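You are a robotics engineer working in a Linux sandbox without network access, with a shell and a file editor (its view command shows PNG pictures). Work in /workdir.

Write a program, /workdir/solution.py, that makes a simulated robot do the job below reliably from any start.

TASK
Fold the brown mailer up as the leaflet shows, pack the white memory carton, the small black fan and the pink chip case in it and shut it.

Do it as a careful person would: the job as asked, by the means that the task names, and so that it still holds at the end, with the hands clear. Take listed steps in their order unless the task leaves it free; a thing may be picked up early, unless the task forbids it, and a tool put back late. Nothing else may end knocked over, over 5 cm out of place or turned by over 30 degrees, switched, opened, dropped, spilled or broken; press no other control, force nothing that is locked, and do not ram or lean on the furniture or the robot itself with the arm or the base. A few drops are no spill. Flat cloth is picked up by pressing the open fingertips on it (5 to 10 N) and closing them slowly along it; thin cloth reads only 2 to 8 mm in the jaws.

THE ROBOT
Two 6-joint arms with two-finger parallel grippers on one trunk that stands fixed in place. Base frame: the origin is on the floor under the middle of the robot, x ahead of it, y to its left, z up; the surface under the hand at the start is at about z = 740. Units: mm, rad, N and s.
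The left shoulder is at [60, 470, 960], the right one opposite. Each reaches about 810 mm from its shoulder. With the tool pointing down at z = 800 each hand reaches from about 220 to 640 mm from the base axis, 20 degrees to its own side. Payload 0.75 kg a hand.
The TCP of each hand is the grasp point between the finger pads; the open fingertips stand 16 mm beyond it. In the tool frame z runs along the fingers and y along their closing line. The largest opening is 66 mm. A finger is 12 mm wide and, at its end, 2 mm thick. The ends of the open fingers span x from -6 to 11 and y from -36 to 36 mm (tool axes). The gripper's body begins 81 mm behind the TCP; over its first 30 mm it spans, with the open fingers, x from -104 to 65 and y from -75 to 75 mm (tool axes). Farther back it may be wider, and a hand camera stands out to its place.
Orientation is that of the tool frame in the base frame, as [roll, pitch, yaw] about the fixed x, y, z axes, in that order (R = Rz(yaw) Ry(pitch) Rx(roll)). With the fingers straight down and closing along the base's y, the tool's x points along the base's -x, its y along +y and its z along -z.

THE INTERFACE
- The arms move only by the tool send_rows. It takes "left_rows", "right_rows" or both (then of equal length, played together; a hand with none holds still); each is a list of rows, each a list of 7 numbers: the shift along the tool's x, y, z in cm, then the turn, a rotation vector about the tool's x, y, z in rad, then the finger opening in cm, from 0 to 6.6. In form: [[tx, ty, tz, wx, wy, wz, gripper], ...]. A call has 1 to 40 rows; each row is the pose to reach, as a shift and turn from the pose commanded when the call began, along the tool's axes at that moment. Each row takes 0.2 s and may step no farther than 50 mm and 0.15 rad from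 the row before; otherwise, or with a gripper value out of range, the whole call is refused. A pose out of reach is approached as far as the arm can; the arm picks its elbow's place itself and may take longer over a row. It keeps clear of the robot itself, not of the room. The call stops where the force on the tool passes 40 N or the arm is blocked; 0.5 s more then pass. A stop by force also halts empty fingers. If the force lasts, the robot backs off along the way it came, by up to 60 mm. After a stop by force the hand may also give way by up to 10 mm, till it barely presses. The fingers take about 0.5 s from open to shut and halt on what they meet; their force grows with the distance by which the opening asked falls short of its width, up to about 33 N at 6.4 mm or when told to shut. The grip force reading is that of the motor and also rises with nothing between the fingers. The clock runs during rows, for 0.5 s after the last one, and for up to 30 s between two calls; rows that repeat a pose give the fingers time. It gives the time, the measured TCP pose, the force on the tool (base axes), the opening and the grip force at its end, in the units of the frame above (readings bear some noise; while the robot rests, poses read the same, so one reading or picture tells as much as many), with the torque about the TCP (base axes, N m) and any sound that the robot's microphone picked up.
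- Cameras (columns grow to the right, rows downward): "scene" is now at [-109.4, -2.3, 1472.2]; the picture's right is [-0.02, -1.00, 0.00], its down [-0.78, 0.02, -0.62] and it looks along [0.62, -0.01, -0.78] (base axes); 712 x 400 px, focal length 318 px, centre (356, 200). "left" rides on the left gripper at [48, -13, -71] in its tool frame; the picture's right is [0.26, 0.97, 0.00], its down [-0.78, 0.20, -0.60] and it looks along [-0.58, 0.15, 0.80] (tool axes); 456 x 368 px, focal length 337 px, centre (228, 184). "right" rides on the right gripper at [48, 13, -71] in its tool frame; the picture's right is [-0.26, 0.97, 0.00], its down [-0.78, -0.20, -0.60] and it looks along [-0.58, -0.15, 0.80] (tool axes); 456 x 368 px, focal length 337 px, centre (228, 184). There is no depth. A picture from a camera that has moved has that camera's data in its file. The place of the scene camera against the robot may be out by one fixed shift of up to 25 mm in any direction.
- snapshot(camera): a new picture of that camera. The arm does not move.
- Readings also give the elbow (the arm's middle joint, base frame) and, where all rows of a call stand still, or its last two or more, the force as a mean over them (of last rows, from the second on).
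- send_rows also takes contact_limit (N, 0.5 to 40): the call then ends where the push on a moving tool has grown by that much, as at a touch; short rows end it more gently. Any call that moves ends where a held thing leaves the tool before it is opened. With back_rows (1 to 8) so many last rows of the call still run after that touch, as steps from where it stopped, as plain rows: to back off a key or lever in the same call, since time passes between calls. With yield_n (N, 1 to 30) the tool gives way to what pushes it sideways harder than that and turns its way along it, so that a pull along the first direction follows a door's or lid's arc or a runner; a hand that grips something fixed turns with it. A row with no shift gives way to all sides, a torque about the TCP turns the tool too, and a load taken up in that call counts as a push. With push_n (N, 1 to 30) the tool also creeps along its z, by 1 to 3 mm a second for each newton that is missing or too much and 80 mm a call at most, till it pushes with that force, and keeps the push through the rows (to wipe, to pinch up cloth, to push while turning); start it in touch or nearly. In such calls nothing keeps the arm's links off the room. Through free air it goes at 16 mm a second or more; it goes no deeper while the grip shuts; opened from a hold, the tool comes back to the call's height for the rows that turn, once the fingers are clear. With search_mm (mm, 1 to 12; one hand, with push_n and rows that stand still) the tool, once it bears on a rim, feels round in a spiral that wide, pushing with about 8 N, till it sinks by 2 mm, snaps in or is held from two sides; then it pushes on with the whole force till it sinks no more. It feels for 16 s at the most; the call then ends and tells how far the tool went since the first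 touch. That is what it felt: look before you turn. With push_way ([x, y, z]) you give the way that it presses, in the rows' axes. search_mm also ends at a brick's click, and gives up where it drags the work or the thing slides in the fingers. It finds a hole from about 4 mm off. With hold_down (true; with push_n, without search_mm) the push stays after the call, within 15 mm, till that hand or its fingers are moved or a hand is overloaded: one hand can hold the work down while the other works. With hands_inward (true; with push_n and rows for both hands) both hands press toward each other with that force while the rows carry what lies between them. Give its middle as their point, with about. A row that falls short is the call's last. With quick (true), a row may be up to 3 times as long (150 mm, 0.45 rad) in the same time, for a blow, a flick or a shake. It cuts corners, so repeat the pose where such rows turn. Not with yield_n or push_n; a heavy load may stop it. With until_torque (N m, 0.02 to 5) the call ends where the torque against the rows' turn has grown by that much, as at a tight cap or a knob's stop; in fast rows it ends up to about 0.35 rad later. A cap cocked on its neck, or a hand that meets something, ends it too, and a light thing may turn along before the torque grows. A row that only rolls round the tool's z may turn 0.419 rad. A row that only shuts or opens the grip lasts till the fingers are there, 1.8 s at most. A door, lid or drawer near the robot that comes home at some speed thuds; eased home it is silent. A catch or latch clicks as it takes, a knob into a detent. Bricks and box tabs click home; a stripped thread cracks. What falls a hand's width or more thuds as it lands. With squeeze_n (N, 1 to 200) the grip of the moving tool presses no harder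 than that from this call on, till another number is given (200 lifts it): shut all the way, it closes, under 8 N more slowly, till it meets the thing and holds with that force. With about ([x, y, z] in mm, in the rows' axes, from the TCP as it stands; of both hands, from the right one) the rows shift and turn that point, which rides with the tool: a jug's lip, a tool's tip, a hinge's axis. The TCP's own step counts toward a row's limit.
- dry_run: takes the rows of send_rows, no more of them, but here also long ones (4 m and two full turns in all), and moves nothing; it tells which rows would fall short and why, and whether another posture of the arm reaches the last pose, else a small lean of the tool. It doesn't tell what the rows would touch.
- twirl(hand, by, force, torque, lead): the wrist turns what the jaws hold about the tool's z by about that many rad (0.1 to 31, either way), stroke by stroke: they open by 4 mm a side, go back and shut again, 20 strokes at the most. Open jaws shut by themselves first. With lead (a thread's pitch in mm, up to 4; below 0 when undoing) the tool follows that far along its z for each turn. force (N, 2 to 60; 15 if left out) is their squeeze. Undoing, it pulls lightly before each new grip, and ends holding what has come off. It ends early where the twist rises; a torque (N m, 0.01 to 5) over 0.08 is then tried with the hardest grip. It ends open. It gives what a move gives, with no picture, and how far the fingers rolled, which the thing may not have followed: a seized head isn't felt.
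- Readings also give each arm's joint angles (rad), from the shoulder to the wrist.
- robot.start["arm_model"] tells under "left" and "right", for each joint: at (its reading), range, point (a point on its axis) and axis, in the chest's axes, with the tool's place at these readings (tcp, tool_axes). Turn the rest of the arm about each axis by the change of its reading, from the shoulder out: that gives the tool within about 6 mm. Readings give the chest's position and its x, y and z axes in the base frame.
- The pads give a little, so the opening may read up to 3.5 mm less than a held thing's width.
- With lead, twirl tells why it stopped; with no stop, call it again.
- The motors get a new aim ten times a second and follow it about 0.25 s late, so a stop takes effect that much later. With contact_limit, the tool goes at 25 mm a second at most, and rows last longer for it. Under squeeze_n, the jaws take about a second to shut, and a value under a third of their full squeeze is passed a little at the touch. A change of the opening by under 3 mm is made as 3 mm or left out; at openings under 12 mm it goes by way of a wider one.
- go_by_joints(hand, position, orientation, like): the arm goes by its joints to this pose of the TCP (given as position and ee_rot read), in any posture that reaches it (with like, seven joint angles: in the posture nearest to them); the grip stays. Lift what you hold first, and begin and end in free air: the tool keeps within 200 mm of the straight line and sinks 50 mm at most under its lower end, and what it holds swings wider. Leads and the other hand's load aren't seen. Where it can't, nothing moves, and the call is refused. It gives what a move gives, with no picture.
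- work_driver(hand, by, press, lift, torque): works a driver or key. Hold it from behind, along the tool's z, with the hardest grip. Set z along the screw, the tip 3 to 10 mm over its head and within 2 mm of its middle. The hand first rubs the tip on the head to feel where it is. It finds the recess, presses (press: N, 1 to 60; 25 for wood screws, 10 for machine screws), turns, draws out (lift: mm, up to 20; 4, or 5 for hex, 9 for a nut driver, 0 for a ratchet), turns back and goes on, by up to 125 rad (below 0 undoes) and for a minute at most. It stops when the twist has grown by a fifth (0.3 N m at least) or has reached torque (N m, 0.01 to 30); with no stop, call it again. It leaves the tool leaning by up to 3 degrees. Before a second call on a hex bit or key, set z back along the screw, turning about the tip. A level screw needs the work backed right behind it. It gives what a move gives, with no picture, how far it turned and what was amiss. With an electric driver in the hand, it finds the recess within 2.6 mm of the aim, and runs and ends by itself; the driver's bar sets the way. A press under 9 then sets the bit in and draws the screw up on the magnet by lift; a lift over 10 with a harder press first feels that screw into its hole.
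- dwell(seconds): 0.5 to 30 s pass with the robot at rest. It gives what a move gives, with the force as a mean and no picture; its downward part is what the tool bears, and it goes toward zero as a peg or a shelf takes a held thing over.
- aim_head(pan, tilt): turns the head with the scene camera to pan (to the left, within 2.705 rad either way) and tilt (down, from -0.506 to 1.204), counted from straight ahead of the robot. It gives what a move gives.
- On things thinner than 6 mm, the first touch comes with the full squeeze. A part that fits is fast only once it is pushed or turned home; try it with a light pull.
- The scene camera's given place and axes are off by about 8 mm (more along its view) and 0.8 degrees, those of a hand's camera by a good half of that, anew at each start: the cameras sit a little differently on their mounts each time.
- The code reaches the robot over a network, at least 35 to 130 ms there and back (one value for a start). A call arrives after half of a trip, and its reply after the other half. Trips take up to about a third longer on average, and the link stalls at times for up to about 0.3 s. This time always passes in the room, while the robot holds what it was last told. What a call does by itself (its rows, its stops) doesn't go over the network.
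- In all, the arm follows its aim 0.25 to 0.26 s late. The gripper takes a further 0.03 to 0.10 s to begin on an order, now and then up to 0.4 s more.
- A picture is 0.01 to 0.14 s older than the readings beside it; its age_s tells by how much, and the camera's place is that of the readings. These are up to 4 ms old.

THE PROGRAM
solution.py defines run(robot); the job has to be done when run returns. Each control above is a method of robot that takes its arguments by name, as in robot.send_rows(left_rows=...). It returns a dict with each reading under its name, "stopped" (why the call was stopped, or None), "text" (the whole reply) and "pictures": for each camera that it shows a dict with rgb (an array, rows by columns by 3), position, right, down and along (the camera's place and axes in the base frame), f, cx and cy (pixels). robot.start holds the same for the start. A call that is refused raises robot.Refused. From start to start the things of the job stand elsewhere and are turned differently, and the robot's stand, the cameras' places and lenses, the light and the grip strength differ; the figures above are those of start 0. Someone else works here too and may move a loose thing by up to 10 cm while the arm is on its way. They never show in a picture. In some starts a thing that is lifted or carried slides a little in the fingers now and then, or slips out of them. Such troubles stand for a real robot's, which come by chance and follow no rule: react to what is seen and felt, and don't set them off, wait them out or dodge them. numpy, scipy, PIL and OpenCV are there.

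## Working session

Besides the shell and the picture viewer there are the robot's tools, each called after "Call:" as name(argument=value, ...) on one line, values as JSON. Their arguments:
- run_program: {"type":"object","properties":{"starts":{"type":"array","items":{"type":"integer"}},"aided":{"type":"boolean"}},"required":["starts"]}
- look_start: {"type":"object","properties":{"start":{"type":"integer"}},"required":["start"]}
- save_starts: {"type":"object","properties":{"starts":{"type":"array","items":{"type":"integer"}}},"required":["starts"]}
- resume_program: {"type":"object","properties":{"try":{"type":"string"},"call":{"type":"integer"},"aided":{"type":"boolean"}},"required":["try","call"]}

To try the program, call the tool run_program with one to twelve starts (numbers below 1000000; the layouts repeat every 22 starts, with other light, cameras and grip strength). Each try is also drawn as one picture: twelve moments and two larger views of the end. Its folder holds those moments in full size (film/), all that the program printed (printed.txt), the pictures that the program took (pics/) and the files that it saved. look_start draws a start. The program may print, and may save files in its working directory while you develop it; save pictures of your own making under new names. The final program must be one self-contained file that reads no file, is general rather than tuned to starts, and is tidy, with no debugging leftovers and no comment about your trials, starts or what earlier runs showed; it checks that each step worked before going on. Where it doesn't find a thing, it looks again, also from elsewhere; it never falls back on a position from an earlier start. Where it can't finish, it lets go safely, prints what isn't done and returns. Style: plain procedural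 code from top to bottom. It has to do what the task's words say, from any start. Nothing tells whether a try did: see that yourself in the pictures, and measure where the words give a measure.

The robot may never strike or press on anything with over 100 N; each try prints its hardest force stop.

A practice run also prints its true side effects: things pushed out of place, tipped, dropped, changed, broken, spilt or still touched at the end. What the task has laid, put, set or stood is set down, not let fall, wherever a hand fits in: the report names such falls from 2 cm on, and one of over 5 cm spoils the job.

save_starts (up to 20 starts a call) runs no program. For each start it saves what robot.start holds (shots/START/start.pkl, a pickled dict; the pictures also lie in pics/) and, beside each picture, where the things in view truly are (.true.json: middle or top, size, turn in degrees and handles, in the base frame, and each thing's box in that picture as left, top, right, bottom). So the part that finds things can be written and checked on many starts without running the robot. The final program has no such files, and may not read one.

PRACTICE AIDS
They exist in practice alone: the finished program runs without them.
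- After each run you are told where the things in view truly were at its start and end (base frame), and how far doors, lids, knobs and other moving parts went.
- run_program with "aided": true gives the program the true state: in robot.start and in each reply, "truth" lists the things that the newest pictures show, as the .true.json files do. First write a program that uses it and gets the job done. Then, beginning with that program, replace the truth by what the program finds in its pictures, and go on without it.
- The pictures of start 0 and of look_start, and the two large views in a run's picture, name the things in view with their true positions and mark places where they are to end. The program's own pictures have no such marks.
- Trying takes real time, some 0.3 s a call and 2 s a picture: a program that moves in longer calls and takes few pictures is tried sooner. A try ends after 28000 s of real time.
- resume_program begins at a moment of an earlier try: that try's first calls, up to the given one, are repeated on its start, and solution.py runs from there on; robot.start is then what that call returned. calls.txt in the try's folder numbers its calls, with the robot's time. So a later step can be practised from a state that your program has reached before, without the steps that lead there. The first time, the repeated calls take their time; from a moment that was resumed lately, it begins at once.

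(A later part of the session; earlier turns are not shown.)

Call:
run_program(starts=[1,3,6,7,9,13,14,16], aided=true)

```text
start 1: the program ran to its end; ended at 214 s after 95 calls; force stops 0; side effects: mailer is still touched; mailer back is still touched; picture: runs/073_start1/film.png
truly, at the start (base frame, mm): brown mailer middle [334.0, 189.0, 741.0], turned -62.0 degrees; white memory carton middle [521.0, -195.0, 756.0], turned 10.0 degrees; brown mailer inside top [337.0, 191.0, 743.0], turned -62.0 degrees; small black fan middle [536.0, -279.0, 756.0], turned 14.0 degrees; pink chip case middle [507.0, -114.0, 756.0], turned 5.0 degrees; brown mailer front wall middle [254.0, 147.0, 741.0], turned to 0.0 degrees (shut 90.0, open 0.0); brown mailer right outer wall middle [395.0, 74.0, 741.0], turned to -0.0 degrees (shut 90.0, open 0.0); brown mailer right front ear middle [312.0, 40.0, 741.0], turned to -0.0 degrees (shut 90.0, open 0.0); brown mailer back wall middle [414.0, 232.0, 741.0], turned to -0.0 degrees (shut 90.0, open 0.0); brown mailer left front ear middle [198.0, 254.0, 741.0], turned to -0.0 degrees (shut 90.0, open 0.0); brown mailer left outer wall middle [273.0, 304.0, 741.0], turned to -0.0 degrees (shut 90.0, open 0.0); brown mailer right wall top middle [411.0, 43.0, 741.0], turned to 0.0 degrees (shut 90.0, open 0.0); brown mailer right back ear middle [469.0, 124.0, 741.0], turned to 0.0 degrees (shut 90.0, open 0.0); brown mailer left wall top middle [256.0, 335.0, 741.0], turned to 0.0 degrees (shut 90.0, open 0.0); brown mailer left back ear middle [356.0, 338.0, 741.0], turned to 0.0 degrees (shut 90.0, open 0.0); brown mailer right inner wall middle [427.0, 13.0, 741.0], turned to 0.0 degrees (shut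 90.0, open 0.0)
truly, at the end (base frame, mm): brown mailer middle [278.0, 141.0, 741.0], turned -90.0 degrees; white memory carton middle [521.0, -195.0, 756.0], turned 10.0 degrees; brown mailer inside top [282.0, 141.0, 743.0], turned -90.0 degrees; small black fan middle [536.0, -279.0, 756.0], turned 14.0 degrees; pink chip case middle [507.0, -114.0, 756.0], turned 5.0 degrees; brown mailer back wall middle [369.0, 141.0, 741.0], turned to -0.0 degrees (shut 90.0, open 0.0); brown mailer right back ear middle [367.0, 19.0, 742.0], turned to 0.1 degrees (shut 90.0, open 0.0); brown mailer right outer wall middle [277.0, 11.0, 742.0], turned to 0.2 degrees (shut 90.0, open 0.0); brown mailer lid middle [458.0, 140.0, 742.0], turned to 0.7 degrees (shut 90.0, open 0.0); brown mailer right wall top middle [277.0, -24.0, 742.0], turned to 0.3 degrees (shut 90.0, open 0.0); brown mailer right lid wing middle [458.0, 30.0, 742.0], turned to 0.4 degrees (shut 90.0, open 0.0); brown mailer front wall middle [188.0, 142.0, 742.0], turned to 0.0 degrees (shut 90.0, open 0.0); brown mailer right inner wall middle [277.0, -58.0, 742.0], turned to -0.0 degrees (shut 90.0, open 0.0); brown mailer left back ear middle [368.0, 262.0, 742.0], turned to 0.1 degrees (shut 90.0, open 0.0); brown mailer right front ear middle [188.0, 20.0, 742.0], turned to 0.0 degrees (shut 90.0, open 0.0); brown mailer left outer wall middle [279.0, 271.0, 742.0], turned to 0.0 degrees (shut 90.0, open 0.0)
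truly, parts that move: brown mailer front wall turns from 90 (shut) to 0 (open) degrees: 0 at the start, 0 to 0 on the way, 0 at the end; brown mailer right outer wall turns from 90 (shut) to 0 (open) degrees: -0 at the start, -0 to 0.3 on the way, 0.2 at the end; brown mailer right front ear turns from 90 (shut) to 0 (open) degrees: -0 at the start, -0 to -0 on the way, 0 at the end; brown mailer back wall turns from 90 (shut) to 0 (open) degrees: -0 at the start, -0 to -0 on the way, -0 at the end; brown mailer left front ear turns from 90 (shut) to 0 (open) degrees: -0 at the start, -0 to -0 on the way, 0 at the end; brown mailer left outer wall turns from 90 (shut) to 0 (open) degrees: -0 at the start, -0 to 0.2 on the way, 0 at the end; brown mailer right wall top turns from 90 (shut) to 0 (open) degrees: 0 at the start, 0 to 0.4 on the way, 0.3 at the end; brown mailer right back ear turns from 90 (shut) to 0 (open) degrees: 0 at the start, 0 to 0.1 on the way, 0.1 at the end

start 3: the program ran to its end; ended at 195 s after 83 calls; force stops 0; side effects: mailer is still touched; mailer back is still touched; picture: runs/073_start3/film.png
truly, at the start (base frame, mm): brown mailer middle [407.0, 193.0, 741.0], turned -90.0 degrees; white memory carton middle [469.0, -188.0, 756.0], turned -84.0 degrees; brown mailer inside top [411.0, 193.0, 743.0], turned -90.0 degrees; small black fan middle [385.0, -197.0, 756.0], turned -80.0 degrees; pink chip case middle [551.0, -179.0, 756.0], turned -89.0 degrees; brown mailer front wall middle [317.0, 193.0, 741.0], turned to 0.0 degrees (shut 90.0, open 0.0); brown mailer right outer wall middle [408.0, 63.0, 741.0], turned to -0.0 degrees (shut 90.0, open 0.0); brown mailer right front ear middle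 [318.0, 72.0, 741.0], turned to -0.0 degrees (shut 90.0, open 0.0); brown mailer back wall middle [498.0, 194.0, 741.0], turned to -0.0 degrees (shut 90.0, open 0.0); brown mailer right wall top middle [408.0, 29.0, 741.0], turned to 0.0 degrees (shut 90.0, open 0.0); brown mailer left front ear middle [318.0, 314.0, 741.0], turned to -0.0 degrees (shut 90.0, open 0.0); brown mailer left outer wall middle [407.0, 323.0, 741.0], turned to -0.0 degrees (shut 90.0, open 0.0); brown mailer right back ear middle [497.0, 73.0, 741.0], turned to 0.0 degrees (shut 90.0, open 0.0); brown mailer right inner wall middle [408.0, -6.0, 741.0], turned to 0.0 degrees (shut 90.0, open 0.0); order board middle [469.0, -188.0, 744.0], turned -84.0 degrees; brown mailer left back ear middle [496.0, 315.0, 741.0], turned to 0.0 degrees (shut 90.0, open 0.0)
truly, at the end (base frame, mm): brown mailer middle [284.0, 140.0, 741.0], turned -89.0 degrees; white memory carton middle [469.0, -188.0, 756.0], turned -84.0 degrees; brown mailer inside top [288.0, 140.0, 743.0], turned -89.0 degrees; small black fan middle [385.0, -197.0, 756.0], turned -80.0 degrees; pink chip case middle [551.0, -179.0, 756.0], turned -89.0 degrees; brown mailer back wall middle [375.0, 142.0, 741.0], turned to -0.0 degrees (shut 90.0, open 0.0); brown mailer right back ear middle [376.0, 21.0, 742.0], turned to 0.1 degrees (shut 90.0, open 0.0); brown mailer right outer wall middle [287.0, 10.0, 742.0], turned to 0.2 degrees (shut 90.0, open 0.0); brown mailer lid middle [462.0, 144.0, 756.0], turned to 14.5 degrees (shut 90.0, open 0.0); brown mailer right wall top middle [288.0, -25.0, 742.0], turned to 0.4 degrees (shut 90.0, open 0.0); brown mailer right lid wing middle [465.0, 34.0, 756.0], turned to 0.4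 degrees (shut 90.0, open 0.0); brown mailer front wall middle [194.0, 138.0, 742.0], turned to 0.2 degrees (shut 90.0, open 0.0); brown mailer right inner wall middle [289.0, -59.0, 742.0], turned to -0.0 degrees (shut 90.0, open 0.0); brown mailer right front ear middle [198.0, 16.0, 742.0], turned to 0.0 degrees (shut 90.0, open 0.0); brown mailer left back ear middle [371.0, 263.0, 742.0], turned to 0.1 degrees (shut 90.0, open 0.0); brown mailer left outer wall middle [281.0, 270.0, 742.0], turned to 0.0 degrees (shut 90.0, open 0.0)
truly, parts that move: brown mailer front wall turns from 90 (shut) to 0 (open) degrees: 0 at the start, 0 to 0.2 on the way, 0.2 at the end; brown mailer right outer wall turns from 90 (shut) to 0 (open) degrees: -0 at the start, -0 to 0.2 on the way, 0.2 at the end; brown mailer right front ear turns from 90 (shut) to 0 (open) degrees: -0 at the start, -0 to -0 on the way, 0 at the end; brown mailer back wall turns from 90 (shut) to 0 (open) degrees: -0 at the start, -0 to 0.2 on the way, -0 at the end; brown mailer right wall top turns from 90 (shut) to 0 (open) degrees: 0 at the start, 0 to 0.4 on the way, 0.4 at the end; brown mailer left front ear turns from 90 (shut) to 0 (open) degrees: -0 at the start, -0 to -0 on the way, 0 at the end; brown mailer left outer wall turns from 90 (shut) to 0 (open) degrees: -0 at the start, -0 to -0 on the way, 0 at the end; brown mailer right back ear turns from 90 (shut) to 0 (open) degrees: 0 at the start, 0 to 0.1 on the way, 0.1 at the end

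start 6: the program ran to its end; ended at 189 s after 80 calls; force stops 0; side effects: mailer is still touched; mailer back is still touched; picture: runs/073_start6/film.png
truly, at the start (base frame, mm): brown mailer middle [341.0, 49.0, 741.0], turned -77.0 degrees; white memory carton middle [401.0, -261.0, 756.0], turned -85.0 degrees; brown mailer inside top [345.0, 50.0, 743.0], turned -77.0 degrees; small black fan middle [316.0, -269.0, 756.0], turned -81.0 degrees; pink chip case middle [482.0, -254.0, 756.0], turned -90.0 degrees; brown mailer front wall middle [253.0, 29.0, 741.0], turned to 0.0 degrees (shut 90.0, open 0.0); brown mailer left front ear middle [227.0, 148.0, 741.0], turned to -0.0 degrees (shut 90.0, open 0.0); brown mailer left outer wall middle [312.0, 176.0, 741.0], turned to -0.0 degrees (shut 90.0, open 0.0); brown mailer right front ear middle [280.0, -89.0, 741.0], turned to -0.0 degrees (shut 90.0, open 0.0); order board middle [401.0, -261.0, 744.0], turned -85.0 degrees; brown mailer back wall middle [429.0, 69.0, 741.0], turned to -0.0 degrees (shut 90.0, open 0.0); brown mailer right outer wall middle [369.0, -78.0, 741.0], turned to -0.0 degrees (shut 90.0, open 0.0); brown mailer left wall top middle [305.0, 210.0, 741.0], turned to 0.0 degrees (shut 90.0, open 0.0); brown mailer left back ear middle [401.0, 187.0, 741.0], turned to 0.0 degrees (shut 90.0, open 0.0); brown mailer right wall top middle [377.0, -112.0, 741.0], turned to 0.0 degrees (shut 90.0, open 0.0); brown mailer left inner wall middle [297.0, 243.0, 741.0], turned to 0.0 degrees (shut 90.0, open 0.0)
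truly, at the end (base frame, mm): brown mailer middle [278.0, 132.0, 741.0], turned -86.0 degrees; white memory carton middle [401.0, -261.0, 756.0], turned -85.0 degrees; brown mailer inside top [282.0, 132.0, 743.0], turned -86.0 degrees; small black fan middle [316.0, -269.0, 756.0], turned -81.0 degrees; pink chip case middle [482.0, -254.0, 756.0], turned -90.0 degrees; brown mailer back wall middle [369.0, 138.0, 741.0], turned to -0.0 degrees (shut 90.0, open 0.0); brown mailer right back ear middle [375.0, 17.0, 742.0], turned to 0.7 degrees (shut 90.0, open 0.0); brown mailer right outer wall middle [287.0, 2.0, 742.0], turned to 0.1 degrees (shut 90.0, open 0.0); brown mailer lid middle [456.0, 143.0, 756.0], turned to 14.5 degrees (shut 90.0, open 0.0); brown mailer right wall top middle [289.0, -33.0, 742.0], turned to 0.6 degrees (shut 90.0, open 0.0); brown mailer right lid wing middle [463.0, 33.0, 756.0], turned to 0.1 degrees (shut 90.0, open 0.0); brown mailer front wall middle [188.0, 126.0, 742.0], turned to 0.2 degrees (shut 90.0, open 0.0); brown mailer right inner wall middle [291.0, -67.0, 742.0], turned to -0.0 degrees (shut 90.0, open 0.0); brown mailer right front ear middle [197.0, 5.0, 742.0], turned to 0.0 degrees (shut 90.0, open 0.0); brown mailer left back ear middle [360.0, 258.0, 742.0], turned to 0.1 degrees (shut 90.0, open 0.0); brown mailer left outer wall middle [270.0, 261.0, 742.0], turned to 0.0 degrees (shut 90.0, open 0.0)
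truly, parts that move: brown mailer front wall turns from 90 (shut) to 0 (open) degrees: 0 at the start, 0 to 0.3 on the way, 0.2 at the end; brown mailer left front ear turns from 90 (shut) to 0 (open) degrees: -0 at the start, -0 to -0 on the way, 0 at the end; brown mailer left outer wall turns from 90 (shut) to 0 (open) degrees: -0 at the start, -0 to 0.2 on the way, 0 at the end; brown mailer right front ear turns from 90 (shut) to 0 (open) degrees: -0 at the start, -0 to 0.1 on the way, 0 at the end; brown mailer back wall turns from 90 (shut) to 0 (open) degrees: -0 at the start, -0 to 0.3 on the way, -0 at the end; brown mailer right outer wall turns from 90 (shut) to 0 (open) degrees: -0 at the start, -0 to 0.2 on the way, 0.1 at the end; brown mailer left wall top turns from 90 (shut) to 0 (open) degrees: 0 at the start, 0 to 0.5 on the way, 0.5 at the end; brown mailer left back ear turns from 90 (shut) to 0 (open) degrees: 0 at the start, 0 to 0.1 on the way, 0.1 at the end

start 7: the program ran to its end; ended at 196 s after 82 calls; force stops 0; side effects: mailer is still touched; mailer back is still touched; picture: runs/073_start7/film.png
truly, at the start (base frame, mm): brown mailer middle [281.0, 207.0, 741.0], turned -63.0 degrees; white memory carton middle [506.0, -163.0, 756.0], turned -3.0 degrees; brown mailer inside top [285.0, 209.0, 743.0], turned -63.0 degrees; small black fan middle [503.0, -248.0, 756.0], turned 1.0 degrees; pink chip case middle [510.0, -81.0, 756.0], turned -8.0 degrees; brown mailer back wall middle [362.0, 248.0, 741.0], turned to -0.0 degrees (shut 90.0, open 0.0); brown mailer right back ear middle [415.0, 139.0, 741.0], turned to 0.0 degrees (shut 90.0, open 0.0); brown mailer lid middle [442.0, 288.0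, 741.0], turned to -0.0 degrees (shut 90.0, open 0.0); brown mailer right outer wall middle [339.0, 91.0, 741.0], turned to -0.0 degrees (shut 90.0, open 0.0); brown mailer right lid wing middle [492.0, 189.0, 741.0], turned to 0.0 degrees (shut 90.0, open 0.0); brown mailer right wall top middle [355.0, 60.0, 741.0], turned to 0.0 degrees (shut 90.0, open 0.0); brown mailer left back ear middle [307.0, 356.0, 741.0], turned to 0.0 degrees (shut 90.0, open 0.0); brown mailer front wall middle [200.0, 167.0, 741.0], turned to 0.0 degrees (shut 90.0, open 0.0); brown mailer left lid wing middle [393.0, 387.0, 741.0], turned to 0.0 degrees (shut 90.0, open 0.0); brown mailer right inner wall middle [370.0, 29.0, 741.0], turned to 0.0 degrees (shut 90.0, open 0.0); brown mailer left outer wall middle [223.0, 324.0, 741.0], turned to -0.0 degrees (shut 90.0, open 0.0)
truly, at the end (base frame, mm): brown mailer middle [285.0, 134.0, 741.0], turned -85.0 degrees; white memory carton middle [506.0, -163.0, 756.0], turned -3.0 degrees; brown mailer inside top [289.0, 134.0, 743.0], turned -85.0 degrees; small black fan middle [503.0, -248.0, 756.0], turned 1.0 degrees; pink chip case middle [510.0, -81.0, 756.0], turned -8.0 degrees; brown mailer back wall middle [375.0, 142.0, 741.0], turned to -0.0 degrees (shut 90.0, open 0.0); brown mailer right back ear middle [385.0, 21.0, 742.0], turned to 0.1 degrees (shut 90.0, open 0.0); brown mailer right outer wall middle [297.0, 4.0, 742.0], turned to 0.1 degrees (shut 90.0, open 0.0); brown mailer lid middle [462.0, 150.0, 756.0], turned to 14.3 degrees (shut 90.0, open 0.0); brown mailer right wall top middle [300.0, -30.0, 742.0], turned to 0.4 degrees (shut 90.0, open 0.0); brown mailer right lid wing middle [473.0, 40.0,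 756.0], turned to 0.4 degrees (shut 90.0, open 0.0); brown mailer front wall middle [195.0, 125.0, 742.0], turned to 0.1 degrees (shut 90.0, open 0.0); brown mailer right front ear middle [207.0, 5.0, 742.0], turned to 0.0 degrees (shut 90.0, open 0.0); brown mailer left back ear middle [363.0, 263.0, 742.0], turned to 0.2 degrees (shut 90.0, open 0.0); brown mailer right inner wall middle [303.0, -64.0, 742.0], turned to 0.1 degrees (shut 90.0, open 0.0); brown mailer left outer wall middle [273.0, 263.0, 742.0], turned to 0.0 degrees (shut 90.0, open 0.0)
truly, parts that move: brown mailer back wall turns from 90 (shut) to 0 (open) degrees: -0 at the start, -0 to 0.1 on the way, -0 at the end; brown mailer right back ear turns from 90 (shut) to 0 (open) degrees: 0 at the start, 0 to 0.1 on the way, 0.1 at the end; brown mailer lid turns from 90 (shut) to 0 (open) degrees: -0 at the start, -0 to 41.8 on the way, 14.3 at the end; brown mailer right outer wall turns from 90 (shut) to 0 (open) degrees: -0 at the start, -0 to 0.1 on the way, 0.1 at the end; brown mailer right lid wing turns from 90 (shut) to 0 (open) degrees: 0 at the start, 0 to 0.4 on the way, 0.4 at the end; brown mailer right wall top turns from 90 (shut) to 0 (open) degrees: 0 at the start, 0 to 0.4 on the way, 0.4 at the end; brown mailer left back ear turns from 90 (shut) to 0 (open) degrees: 0 at the start, -0.1 to 0.2 on the way, 0.2 at the end; brown mailer front wall turns from 90 (shut) to 0 (open) degrees: 0 at the start, 0 to 0.1 on the way, 0.1 at the end

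start 9: the program ran to its end; ended at 191 s after 83 calls; force stops 0; side effects: mailer is still touched; mailer back is still touched; picture: runs/073_start9/film.png
truly, at the start (base frame, mm): brown mailer middle [295.0, 278.0, 741.0], turned -87.0 degrees; white memory carton middle [445.0, -147.0, 756.0], turned 27.0 degrees; brown mailer inside top [299.0, 278.0, 743.0], turned -87.0 degrees; small black fan middle [483.0, -223.0, 756.0], turned 31.0 degrees; pink chip case middle [408.0, -74.0, 756.0], turned 22.0 degrees; order board middle [445.0, -147.0, 744.0], turned 27.0 degrees; brown mailer right inner wall middle [304.0, 79.0, 741.0], turned to 0.0 degrees (shut 90.0, open 0.0); brown mailer back wall middle [386.0, 282.0, 741.0], turned to -0.0 degrees (shut 90.0, open 0.0); brown mailer right back ear middle [390.0, 161.0, 741.0], turned to 0.0 degrees (shut 90.0, open 0.0); brown mailer right outer wall middle [301.0, 148.0, 741.0], turned to -0.0 degrees (shut 90.0, open 0.0); brown mailer right wall top middle [303.0, 113.0, 741.0], turned to 0.0 degrees (shut 90.0, open 0.0); brown mailer lid middle [475.0, 286.0, 741.0], turned to -0.0 degrees (shut 90.0, open 0.0); brown mailer right lid wing middle [480.0, 175.0, 741.0], turned to 0.0 degrees (shut 90.0, open 0.0); brown mailer front wall middle [205.0, 274.0, 741.0], turned to 0.0 degrees (shut 90.0, open 0.0); brown mailer right front ear middle [212.0, 153.0, 741.0], turned to -0.0 degrees (shut 90.0, open 0.0); brown mailer left back ear middle [379.0, 403.0, 741.0], turned to 0.0 degrees (shut 90.0, open 0.0)
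truly, at the end (base frame, mm): brown mailer middle [275.0, 169.0, 741.0], turned -92.0 degrees; white memory carton middle [445.0, -147.0, 756.0], turned 27.0 degrees; brown mailer inside top [279.0, 169.0, 743.0], turned -92.0 degrees; small black fan middle [483.0, -223.0, 756.0], turned 31.0 degrees; pink chip case middle [408.0, -74.0, 756.0], turned 22.0 degrees; brown mailer back wall middle [366.0, 166.0, 741.0], turned to -0.0 degrees (shut 90.0, open 0.0); brown mailer right back ear middle [360.0, 45.0, 742.0], turned to 0.1 degrees (shut 90.0, open 0.0); brown mailer right outer wall middle [270.0, 39.0, 742.0], turned to 0.1 degrees (shut 90.0, open 0.0); brown mailer lid middle [453.0, 162.0, 755.0], turned to 14.1 degrees (shut 90.0, open 0.0); brown mailer right wall top middle [269.0, 4.0, 742.0], turned to 0.6 degrees (shut 90.0, open 0.0); brown mailer right lid wing middle [449.0, 52.0, 756.0], turned to 0.1 degrees (shut 90.0, open 0.0); brown mailer front wall middle [185.0, 172.0, 742.0], turned to 0.1 degrees (shut 90.0, open 0.0); brown mailer right inner wall middle [268.0, -30.0, 742.0], turned to -0.0 degrees (shut 90.0, open 0.0); brown mailer right front ear middle [182.0, 51.0, 742.0], turned to 0.0 degrees (shut 90.0, open 0.0); brown mailer left back ear middle [369.0, 287.0, 742.0], turned to 0.1 degrees (shut 90.0, open 0.0); brown mailer left outer wall middle [280.0, 299.0, 742.0], turned to 0.0 degrees (shut 90.0, open 0.0)
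truly, parts that move: brown mailer right inner wall turns from 90 (shut) to 0 (open) degrees: 0 at the start, 0 to 0 on the way, -0 at the end; brown mailer back wall turns from 90 (shut) to 0 (open) degrees: -0 at the start, -0 to 0.4 on the way, -0 at the end; brown mailer right back ear turns from 90 (shut) to 0 (open) degrees: 0 at the start, 0 to 0.1 on the way, 0.1 at the end; brown mailer right outer wall turns from 90 (shut) to 0 (open) degrees: -0 at the start, -0 to 0.1 on the way, 0.1 at the end; brown mailer right wall top turns from 90 (shut) to 0 (open) degrees: 0 at the start, 0 to 0.7 on the way, 0.6 at the end; brown mailer lid turns from 90 (shut) to 0 (open) degrees: -0 at the start, -0 to 42.7 on the way, 14.1 at the end; brown mailer right lid wing turns from 90 (shut) to 0 (open) degrees: 0 at the start, 0 to 0.1 on the way, 0.1 at the end; brown mailer front wall turns from 90 (shut) to 0 (open) degrees: 0 at the start, 0 to 0.2 on the way, 0.1 at the end

start 13: the program ran to its end; ended at 193 s after 82 calls; force stops 0; side effects: mailer is still touched; mailer back is still touched; picture: runs/073_start13/film.png
truly, at the start (base frame, mm): brown mailer middle [282.0, 190.0, 741.0], turned -112.0 degrees; white memory carton middle [499.0, -176.0, 756.0], turned -161.0 degrees; brown mailer inside top [286.0, 189.0, 743.0], turned -112.0 degrees; small black fan middle [471.0, -95.0, 756.0], turned -157.0 degrees; pink chip case middle [526.0, -253.0, 756.0], turned -166.0 degrees; brown mailer back wall middle [366.0, 156.0, 741.0], turned to -0.0 degrees (shut 90.0, open 0.0); brown mailer right back ear middle [319.0, 44.0, 741.0], turned to 0.0 degrees (shut 90.0, open 0.0); brown mailer right outer wall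 middle [233.0, 70.0, 741.0], turned to -0.0 degrees (shut 90.0, open 0.0); brown mailer front wall middle [199.0, 224.0, 741.0], turned to 0.0 degrees (shut 90.0, open 0.0); brown mailer lid middle [449.0, 123.0, 741.0], turned to -0.0 degrees (shut 90.0, open 0.0); brown mailer left back ear middle [411.0, 269.0, 741.0], turned to 0.0 degrees (shut 90.0, open 0.0); brown mailer left outer wall middle [331.0, 311.0, 741.0], turned to -0.0 degrees (shut 90.0, open 0.0); brown mailer right wall top middle [220.0, 38.0, 741.0], turned to 0.0 degrees (shut 90.0, open 0.0); brown mailer right lid wing middle [408.0, 20.0, 741.0], turned to 0.0 degrees (shut 90.0, open 0.0); order board middle [499.0, -176.0, 744.0], turned -161.0 degrees; brown mailer left wall top middle [345.0, 343.0, 741.0], turned to 0.0 degrees (shut 90.0, open 0.0)
truly, at the end (base frame, mm): brown mailer middle [272.0, 142.0, 741.0], turned -92.0 degrees; white memory carton middle [499.0, -176.0, 756.0], turned -161.0 degrees; brown mailer inside top [276.0, 142.0, 743.0], turned -92.0 degrees; small black fan middle [471.0, -95.0, 756.0], turned -157.0 degrees; pink chip case middle [526.0, -253.0, 756.0], turned -166.0 degrees; brown mailer back wall middle [363.0, 138.0, 741.0], turned to -0.0 degrees (shut 90.0, open 0.0); brown mailer right back ear middle [356.0, 17.0, 742.0], turned to 0.6 degrees (shut 90.0, open 0.0); brown mailer right outer wall middle [267.0, 12.0, 742.0], turned to 0.1 degrees (shut 90.0, open 0.0); brown mailer lid middle [449.0, 135.0, 757.0], turned to 15.6 degrees (shut 90.0, open 0.0); brown mailer right wall top middle [265.0, -23.0, 742.0], turned to -0.0 degrees (shut 90.0, open 0.0); brown mailer right lid wing middle [445.0, 25.0, 757.0], turned to 0.1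 degrees (shut 90.0, open 0.0); brown mailer front wall middle [182.0, 145.0, 742.0], turned to 0.1 degrees (shut 90.0, open 0.0); brown mailer right inner wall middle [264.0, -57.0, 742.0], turned to -0.0 degrees (shut 90.0, open 0.0); brown mailer right front ear middle [178.0, 24.0, 742.0], turned to 0.1 degrees (shut 90.0, open 0.0); brown mailer left back ear middle [366.0, 259.0, 742.0], turned to 0.1 degrees (shut 90.0, open 0.0); brown mailer left outer wall middle [277.0, 272.0, 742.0], turned to 0.0 degrees (shut 90.0, open 0.0)
truly, parts that move: brown mailer back wall turns from 90 (shut) to 0 (open) degrees: -0 at the start, -0 to -0 on the way, -0 at the end; brown mailer right back ear turns from 90 (shut) to 0 (open) degrees: 0 at the start, -0.2 to 0.6 on the way, 0.6 at the end; brown mailer right outer wall turns from 90 (shut) to 0 (open) degrees: -0 at the start, -0 to 0.1 on the way, 0.1 at the end; brown mailer front wall turns from 90 (shut) to 0 (open) degrees: 0 at the start, 0 to 0.1 on the way, 0.1 at the end; brown mailer lid turns from 90 (shut) to 0 (open) degrees: -0 at the start, -0 to 44.4 on the way, 15.6 at the end; brown mailer left back ear turns from 90 (shut) to 0 (open) degrees: 0 at the start, 0 to 0.1 on the way, 0.1 at the end; brown mailer left outer wall turns from 90 (shut) to 0 (open) degrees: -0 at the start, -0 to 0.1 on the way, 0 at the end; brown mailer right wall top turns from 90 (shut) to 0 (open) degrees: 0 at the start, 0 to 0 on the way, -0 at the end

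start 14: the program ran to its end; ended at 186 s after 80 calls; force stops 0; side effects: mailer is still touched; mailer back is still touched; picture: runs/073_start14/film.png
truly, at the start (base frame, mm): brown mailer middle [400.0, 173.0, 741.0], turned -88.0 degrees; white memory carton middle [505.0, -231.0, 756.0], turned -85.0 degrees; brown mailer inside top [404.0, 173.0, 743.0], turned -88.0 degrees; small black fan middle [420.0, -239.0, 756.0], turned -81.0 degrees; pink chip case middle [587.0, -223.0, 756.0], turned -90.0 degrees; brown mailer right front ear middle [316.0, 49.0, 741.0], turned to -0.0 degrees (shut 90.0, open 0.0); brown mailer front wall middle [310.0, 170.0, 741.0], turned to -0.0 degrees (shut 90.0, open 0.0); brown mailer right outer wall middle [405.0, 43.0, 741.0], turned to -0.0 degrees (shut 90.0, open 0.0); brown mailer right wall top middle [406.0, 8.0, 741.0], turned to 0.0 degrees (shut 90.0, open 0.0); brown mailer right inner wall middle [408.0, -26.0, 741.0], turned to 0.0 degrees (shut 90.0, open 0.0); brown mailer right back ear middle [494.0, 55.0, 741.0], turned to 0.0 degrees (shut 90.0, open 0.0); brown mailer back wall middle [491.0, 176.0, 741.0], turned to -0.0 degrees (shut 90.0, open 0.0); brown mailer left front ear middle [307.0, 291.0, 741.0], turned to -0.0 degrees (shut 90.0, open 0.0); order board middle [505.0, -231.0, 744.0], turned -85.0 degrees; brown mailer left outer wall middle [396.0, 303.0, 741.0], turned to -0.0 degrees (shut 90.0, open 0.0); brown mailer right lid wing middle [584.0, 69.0, 741.0], turned to 0.0 degrees (shut 90.0, open 0.0)
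truly, at the end (base frame, mm): brown mailer middle [310.0, 137.0, 741.0], turned -86.0 degrees; white memory carton middle [505.0, -231.0, 756.0], turned -85.0 degrees; brown mailer inside top [314.0, 137.0, 743.0], turned -86.0 degrees; small black fan middle [420.0, -239.0, 756.0], turned -81.0 degrees; pink chip case middle [587.0, -223.0, 756.0], turned -90.0 degrees; brown mailer back wall middle [401.0, 144.0, 741.0], turned to -0.0 degrees (shut 90.0, open 0.0); brown mailer right back ear middle [408.0, 23.0, 742.0], turned to 0.1 degrees (shut 90.0, open 0.0); brown mailer right outer wall middle [319.0, 7.0, 742.0], turned to 0.2 degrees (shut 90.0, open 0.0); brown mailer lid middle [489.0, 150.0, 744.0], turned to 2.9 degrees (shut 90.0, open 0.0); brown mailer right wall top middle [322.0, -27.0, 742.0], turned to 0.3 degrees (shut 90.0, open 0.0); brown mailer right lid wing middle [498.0, 40.0, 745.0], turned to 0.3 degrees (shut 90.0, open 0.0); brown mailer front wall middle [220.0, 131.0, 742.0], turned to 0.0 degrees (shut 90.0, open 0.0); brown mailer left back ear middle [390.0, 264.0, 742.0], turned to 0.1 degrees (shut 90.0, open 0.0); brown mailer right front ear middle [230.0, 10.0, 742.0], turned to 0.0 degrees (shut 90.0, open 0.0); brown mailer right inner wall middle [324.0, -62.0, 742.0], turned to 0.0 degrees (shut 90.0, open 0.0); brown mailer left outer wall middle [301.0, 267.0, 742.0], turned to 0.0 degrees (shut 90.0, open 0.0)
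truly, parts that move: brown mailer right front ear turns from 90 (shut) to 0 (open) degrees: -0 at the start, -0 to -0 on the way, 0 at the end; brown mailer front wall turns from 90 (shut) to 0 (open) degrees: -0 at the start, -0 to -0 on the way, 0 at the end; brown mailer right outer wall turns from 90 (shut) to 0 (open) degrees: -0 at the start, -0 to 0.2 on the way, 0.2 at the end; brown mailer right wall top turns from 90 (shut) to 0 (open) degrees: 0 at the start, 0 to 0.3 on the way, 0.3 at the end; brown mailer right inner wall turns from 90 (shut) to 0 (open) degrees: 0 at the start, 0 to 0 on the way, 0 at the end; brown mailer right back ear turns from 90 (shut) to 0 (open) degrees: 0 at the start, 0 to 0.1 on the way, 0.1 at the end; brown mailer back wall turns from 90 (shut) to 0 (open) degrees: -0 at the start, -0 to -0 on the way, -0 at the end; brown mailer left front ear turns from 90 (shut) to 0 (open) degrees: -0 at the start, -0 to -0 on the way, 0 at the end

start 16: the program ran to its end; ended at 252 s after 117 calls; force stops 0; side effects: mailer is still touched; mailer back is still touched; picture: runs/073_start16/film.png
truly, at the start (base frame, mm): brown mailer middle [373.0, 243.0, 741.0], turned -71.0 degrees; white memory carton middle [499.0, -107.0, 756.0], turned 80.0 degrees; brown mailer inside top [377.0, 244.0, 743.0], turned -71.0 degrees; small black fan middle [583.0, -122.0, 756.0], turned 84.0 degrees; pink chip case middle [419.0, -92.0, 756.0], turned 75.0 degrees; brown mailer front wall middle [288.0, 214.0, 741.0], turned to 0.0 degrees (shut 90.0, open 0.0); brown mailer right outer wall middle [415.0, 120.0, 741.0], turned to -0.0 degrees (shut 90.0, open 0.0); brown mailer right front ear middle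 [327.0, 100.0, 741.0], turned to -0.0 degrees (shut 90.0, open 0.0); brown mailer back wall middle [459.0, 272.0, 741.0], turned to -0.0 degrees (shut 90.0, open 0.0); brown mailer right wall top middle [426.0, 87.0, 741.0], turned to 0.0 degrees (shut 90.0, open 0.0); brown mailer right back ear middle [496.0, 156.0, 741.0], turned to 0.0 degrees (shut 90.0, open 0.0); brown mailer right inner wall middle [437.0, 54.0, 741.0], turned to 0.0 degrees (shut 90.0, open 0.0); brown mailer left outer wall middle [332.0, 366.0, 741.0], turned to -0.0 degrees (shut 90.0, open 0.0); brown mailer left front ear middle [250.0, 330.0, 741.0], turned to -0.0 degrees (shut 90.0, open 0.0); brown mailer left back ear middle [420.0, 386.0, 741.0], turned to 0.0 degrees (shut 90.0, open 0.0); brown mailer left wall top middle [321.0, 399.0, 741.0], turned to 0.0 degrees (shut 90.0, open 0.0)
truly, at the end (base frame, mm): brown mailer middle [274.0, 147.0, 741.0], turned -93.0 degrees; white memory carton middle [493.0, -132.0, 756.0], turned 90.0 degrees; brown mailer inside top [278.0, 147.0, 743.0], turned -93.0 degrees; small black fan middle [577.0, -133.0, 756.0], turned 94.0 degrees; pink chip case middle [411.0, -130.0, 756.0], turned 84.0 degrees; brown mailer back wall middle [365.0, 143.0, 741.0], turned to -0.0 degrees (shut 90.0, open 0.0); brown mailer right back ear middle [357.0, 22.0, 742.0], turned to 0.1 degrees (shut 90.0, open 0.0); brown mailer right outer wall middle [268.0, 17.0, 742.0], turned to 0.4 degrees (shut 90.0, open 0.0); brown mailer lid middle [453.0, 139.0, 742.0], turned to 0.0 degrees (shut 90.0, open 0.0); brown mailer right wall top middle [266.0, -17.0, 742.0], turned to 0.6 degrees (shut 90.0, open 0.0); brown mailer right lid wing middle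 [449.0, 28.0, 742.0], turned to 0.6 degrees (shut 90.0, open 0.0); brown mailer front wall middle [184.0, 152.0, 742.0], turned to 0.1 degrees (shut 90.0, open 0.0); brown mailer left back ear middle [369.0, 264.0, 742.0], turned to 0.2 degrees (shut 90.0, open 0.0); brown mailer right inner wall middle [265.0, -52.0, 743.0], turned to 0.1 degrees (shut 90.0, open 0.0); brown mailer right front ear middle [179.0, 30.0, 742.0], turned to 0.0 degrees (shut 90.0, open 0.0); brown mailer left outer wall middle [280.0, 277.0, 742.0], turned to 0.1 degrees (shut 90.0, open 0.0)
truly, parts that move: brown mailer front wall turns from 90 (shut) to 0 (open) degrees: 0 at the start, 0 to 0.2 on the way, 0.1 at the end; brown mailer right outer wall turns from 90 (shut) to 0 (open) degrees: -0 at the start, -0.1 to 0.4 on the way, 0.4 at the end; brown mailer right front ear turns from 90 (shut) to 0 (open) degrees: -0 at the start, -0 to -0 on the way, 0 at the end; brown mailer back wall turns from 90 (shut) to 0 (open) degrees: -0 at the start, -0 to -0 on the way, -0 at the end; brown mailer right wall top turns from 90 (shut) to 0 (open) degrees: 0 at the start, 0 to 0.8 on the way, 0.6 at the end; brown mailer right back ear turns from 90 (shut) to 0 (open) degrees: 0 at the start, 0 to 0.1 on the way, 0.1 at the end; brown mailer right inner wall turns from 90 (shut) to 0 (open) degrees: 0 at the start, 0 to 0.2 on the way, 0.1 at the end; brown mailer left outer wall turns from 90 (shut) to 0 (open) degrees: -0 at the start, -0 to 0.1 on the way, 0.1 at the end
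```

```bash
cd /workdir; for d in runs/073_*; do echo ${d##*/}; grep -E "crack_lid:[4-9]|TRIAL|STOP" $d/out.txt | grep -v LOOK | cut -c1-90 | head -14; done
```

```text
073_start1
80 crack_lid:4 l 200,107,3 g36.3/2 F4,2,0  box-2,-2,1,t0
81 crack_lid:6 l 164,105,71 g31.7/0 F12,-4,-4  box-3,-3,1,t0
82 crack_lid:8 l 163,104,106 g31.7/0 F-0,1,-5  box-3,-3,1,t0
85 TRIAL 0 -> 0.0 
90 crack_lid:4 l 202,108,3 g35.8/3 F5,2,0  box-2,-1,1,t0
91 crack_lid:6 l 163,105,71 g31.8/0 F12,-4,-3  box-4,-2,2,t0
92 crack_lid:8 l 162,103,106 g31.8/0 F-0,1,-4  box-4,-2,2,t0
95 TRIAL 1 -> 0.7 
073_start13
67 crack_lid:4 l 200,110,2 g36.2/3 F8,1,-1  box-2,1,1,t0
68 crack_lid:6 l 163,105,70 g31.4/0 F14,-3,-3  box-5,-1,2,t0
69 crack_lid:8 l 163,104,105 g31.4/0 F2,0,-5  box-5,-1,2,t0
72 TRIAL 0 -> 2.3 box-1,2,0,t0
77 crack_lid:4 l 196,106,3 g49.9/9 F7,-1,4 lid=3 box-1,2,0,t0
78 crack_lid:6 l 168,111,72 g32.3/2 F16,-1,-1 lid=44 Lw=9 box-4,0,2,t0
79 crack_lid:8 l 162,105,105 g32.0/0 F1,1,-6 lid=16 Lw=-0 box-4,0,2,t0
82 TRIAL 1 -> 15.6 
073_start14
65 crack_lid:4 l 199,108,2 g36.7/3 F-2,4,-1  box-2,-3,1,t0
66 crack_lid:6 l 164,105,72 g32.8/0 F15,-5,-2  box-4,-4,2,t0
67 crack_lid:8 l 163,105,107 g32.8/0 F-1,1,-4  box-4,-4,2,t0
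70 TRIAL 0 -> 0.0 
75 crack_lid:4 l 199,110,2 g37.4/3 F5,1,1  box-2,0,1,t0
76 crack_lid:6 l 163,105,72 g32.0/0 F13,-6,-2 lid=3 box-4,-1,2,t0
77 crack_lid:8 l 163,105,107 g32.0/0 F-3,0,-5  box-4,-1,2,t0
80 TRIAL 1 -> 2.9 
073_start16
49 STOP drag:13 None ["ar as the arm can: row 25 (row 25: the arm would meet the robot's b
100 crack_lid:4 l 197,109,2 g37.6/2 F-5,4,-1  box-3,-1,0,t0
101 crack_lid:6 l 164,105,73 g31.8/0 F13,-3,-2  box-5,-2,1,t0
102 crack_lid:8 l 162,104,108 g31.8/0 F-2,1,-6  box-5,-2,1,t0
105 TRIAL 0 -> 0.2 box-1,3,-1,t0
112 crack_lid:4 l 199,110,2 g36.0/2 F1,3,0  box-4,2,0,t0
113 crack_lid:6 l 163,107,72 g32.0/0 F12,-4,-3  box-6,0,1,t0
114 crack_lid:8 l 163,106,108 g32.0/0 F-0,0,-4  box-6,0,1,t0
117 TRIAL 1 -> 0.0 box-1,3,-1,t0
073_start3
67 crack_lid:4 l 199,107,2 g37.1/2 F3,2,-0  box-3,-3,1,t0
68 crack_lid:6 l 163,105,72 g32.2/0 F12,-5,-3  box-5,-4,2,t0
69 crack_lid:8 l 163,104,108 g32.2/0 F-0,0,-5  box-5,-4,2,t0
72 TRIAL 0 -> 0.6 
78 crack_lid:4 l 200,106,3 g44.8/11 F7,-1,4  
79 crack_lid:6 l 168,112,74 g33.8/2 F15,-1,-1 Lw=9 lid=43 box-4,-2,2,t0
80 crack_lid:8 l 164,104,108 g33.0/0 F1,0,-4 Lw=-0 lid=14 box-4,-2,2,t0
83 TRIAL 1 -> 14.5 
073_start6
65 crack_lid:4 l 200,109,3 g37.7/3 F7,1,1  
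66 crack_lid:6 l 163,105,70 g31.8/0 F12,-5,-2 lid=3 box-4,-2,2,t0
67 crack_lid:8 l 163,104,106 g31.8/0 F1,-0,-5  box-4,-2,2,t0
70 TRIAL 0 -> 2.9 
75 crack_lid:4 l 196,104,3 g51.8/10 F3,-1,4  
76 crack_lid:6 l 169,111,72 g33.7/2 F14,-2,-2 Lw=9 lid=42 box-3,-1,2,t0
77 crack_lid:8 l 163,105,105 g32.9/0 F0,-0,-4 Lw=-0 lid=14 box-3,-1,2,t0
80 TRIAL 1 -> 14.5 
073_start7
67 crack_lid:4 l 199,109,2 g36.7/4 F0,5,0  box-3,-1,1,t0
68 crack_lid:6 l 163,105,71 g31.6/0 F13,-4,-4  box-6,-2,2,t0
69 crack_lid:8 l 162,105,105 g31.6/0 F-1,-0,-4  box-6,-2,2,t0
72 TRIAL 0 -> 1.8 
77 crack_lid:4 l 198,105,4 g47.3/12 F6,-2,4 lid=3 
78 crack_lid:6 l 170,112,73 g33.8/2 F14,-1,-2 lid=42 Lw=8 box-5,-1,2,t0
79 crack_lid:8 l 162,106,107 g33.0/0 F-2,1,-4 lid=14 Lw=-0 box-5,-1,2,t0
82 TRIAL 1 -> 14.3 
073_start9
68 crack_lid:4 l 200,109,2 g36.8/3 F4,2,-1  box-3,-1,1,t0
69 crack_lid:6 l 165,105,72 g32.2/0 F11,-3,-2  box-5,-1,2,t0
70 crack_lid:8 l 163,104,108 g32.2/0 F-1,0,-4  box-5,-1,2,t0
73 TRIAL 0 -> 0.2 
78 crack_lid:4 l 199,109,2 g38.9/11 F6,2,0  box-2,0,0,t0
79 crack_lid:6 l 167,111,73 g33.6/2 F14,1,-2 lid=43 Lw=9 box-6,-1,2,t0
80 crack_lid:8 l 163,106,107 g32.9/0 F-1,1,-4 lid=14 Lw=-0 box-6,-1,2,t0
83 TRIAL 1 -> 14.1 
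```

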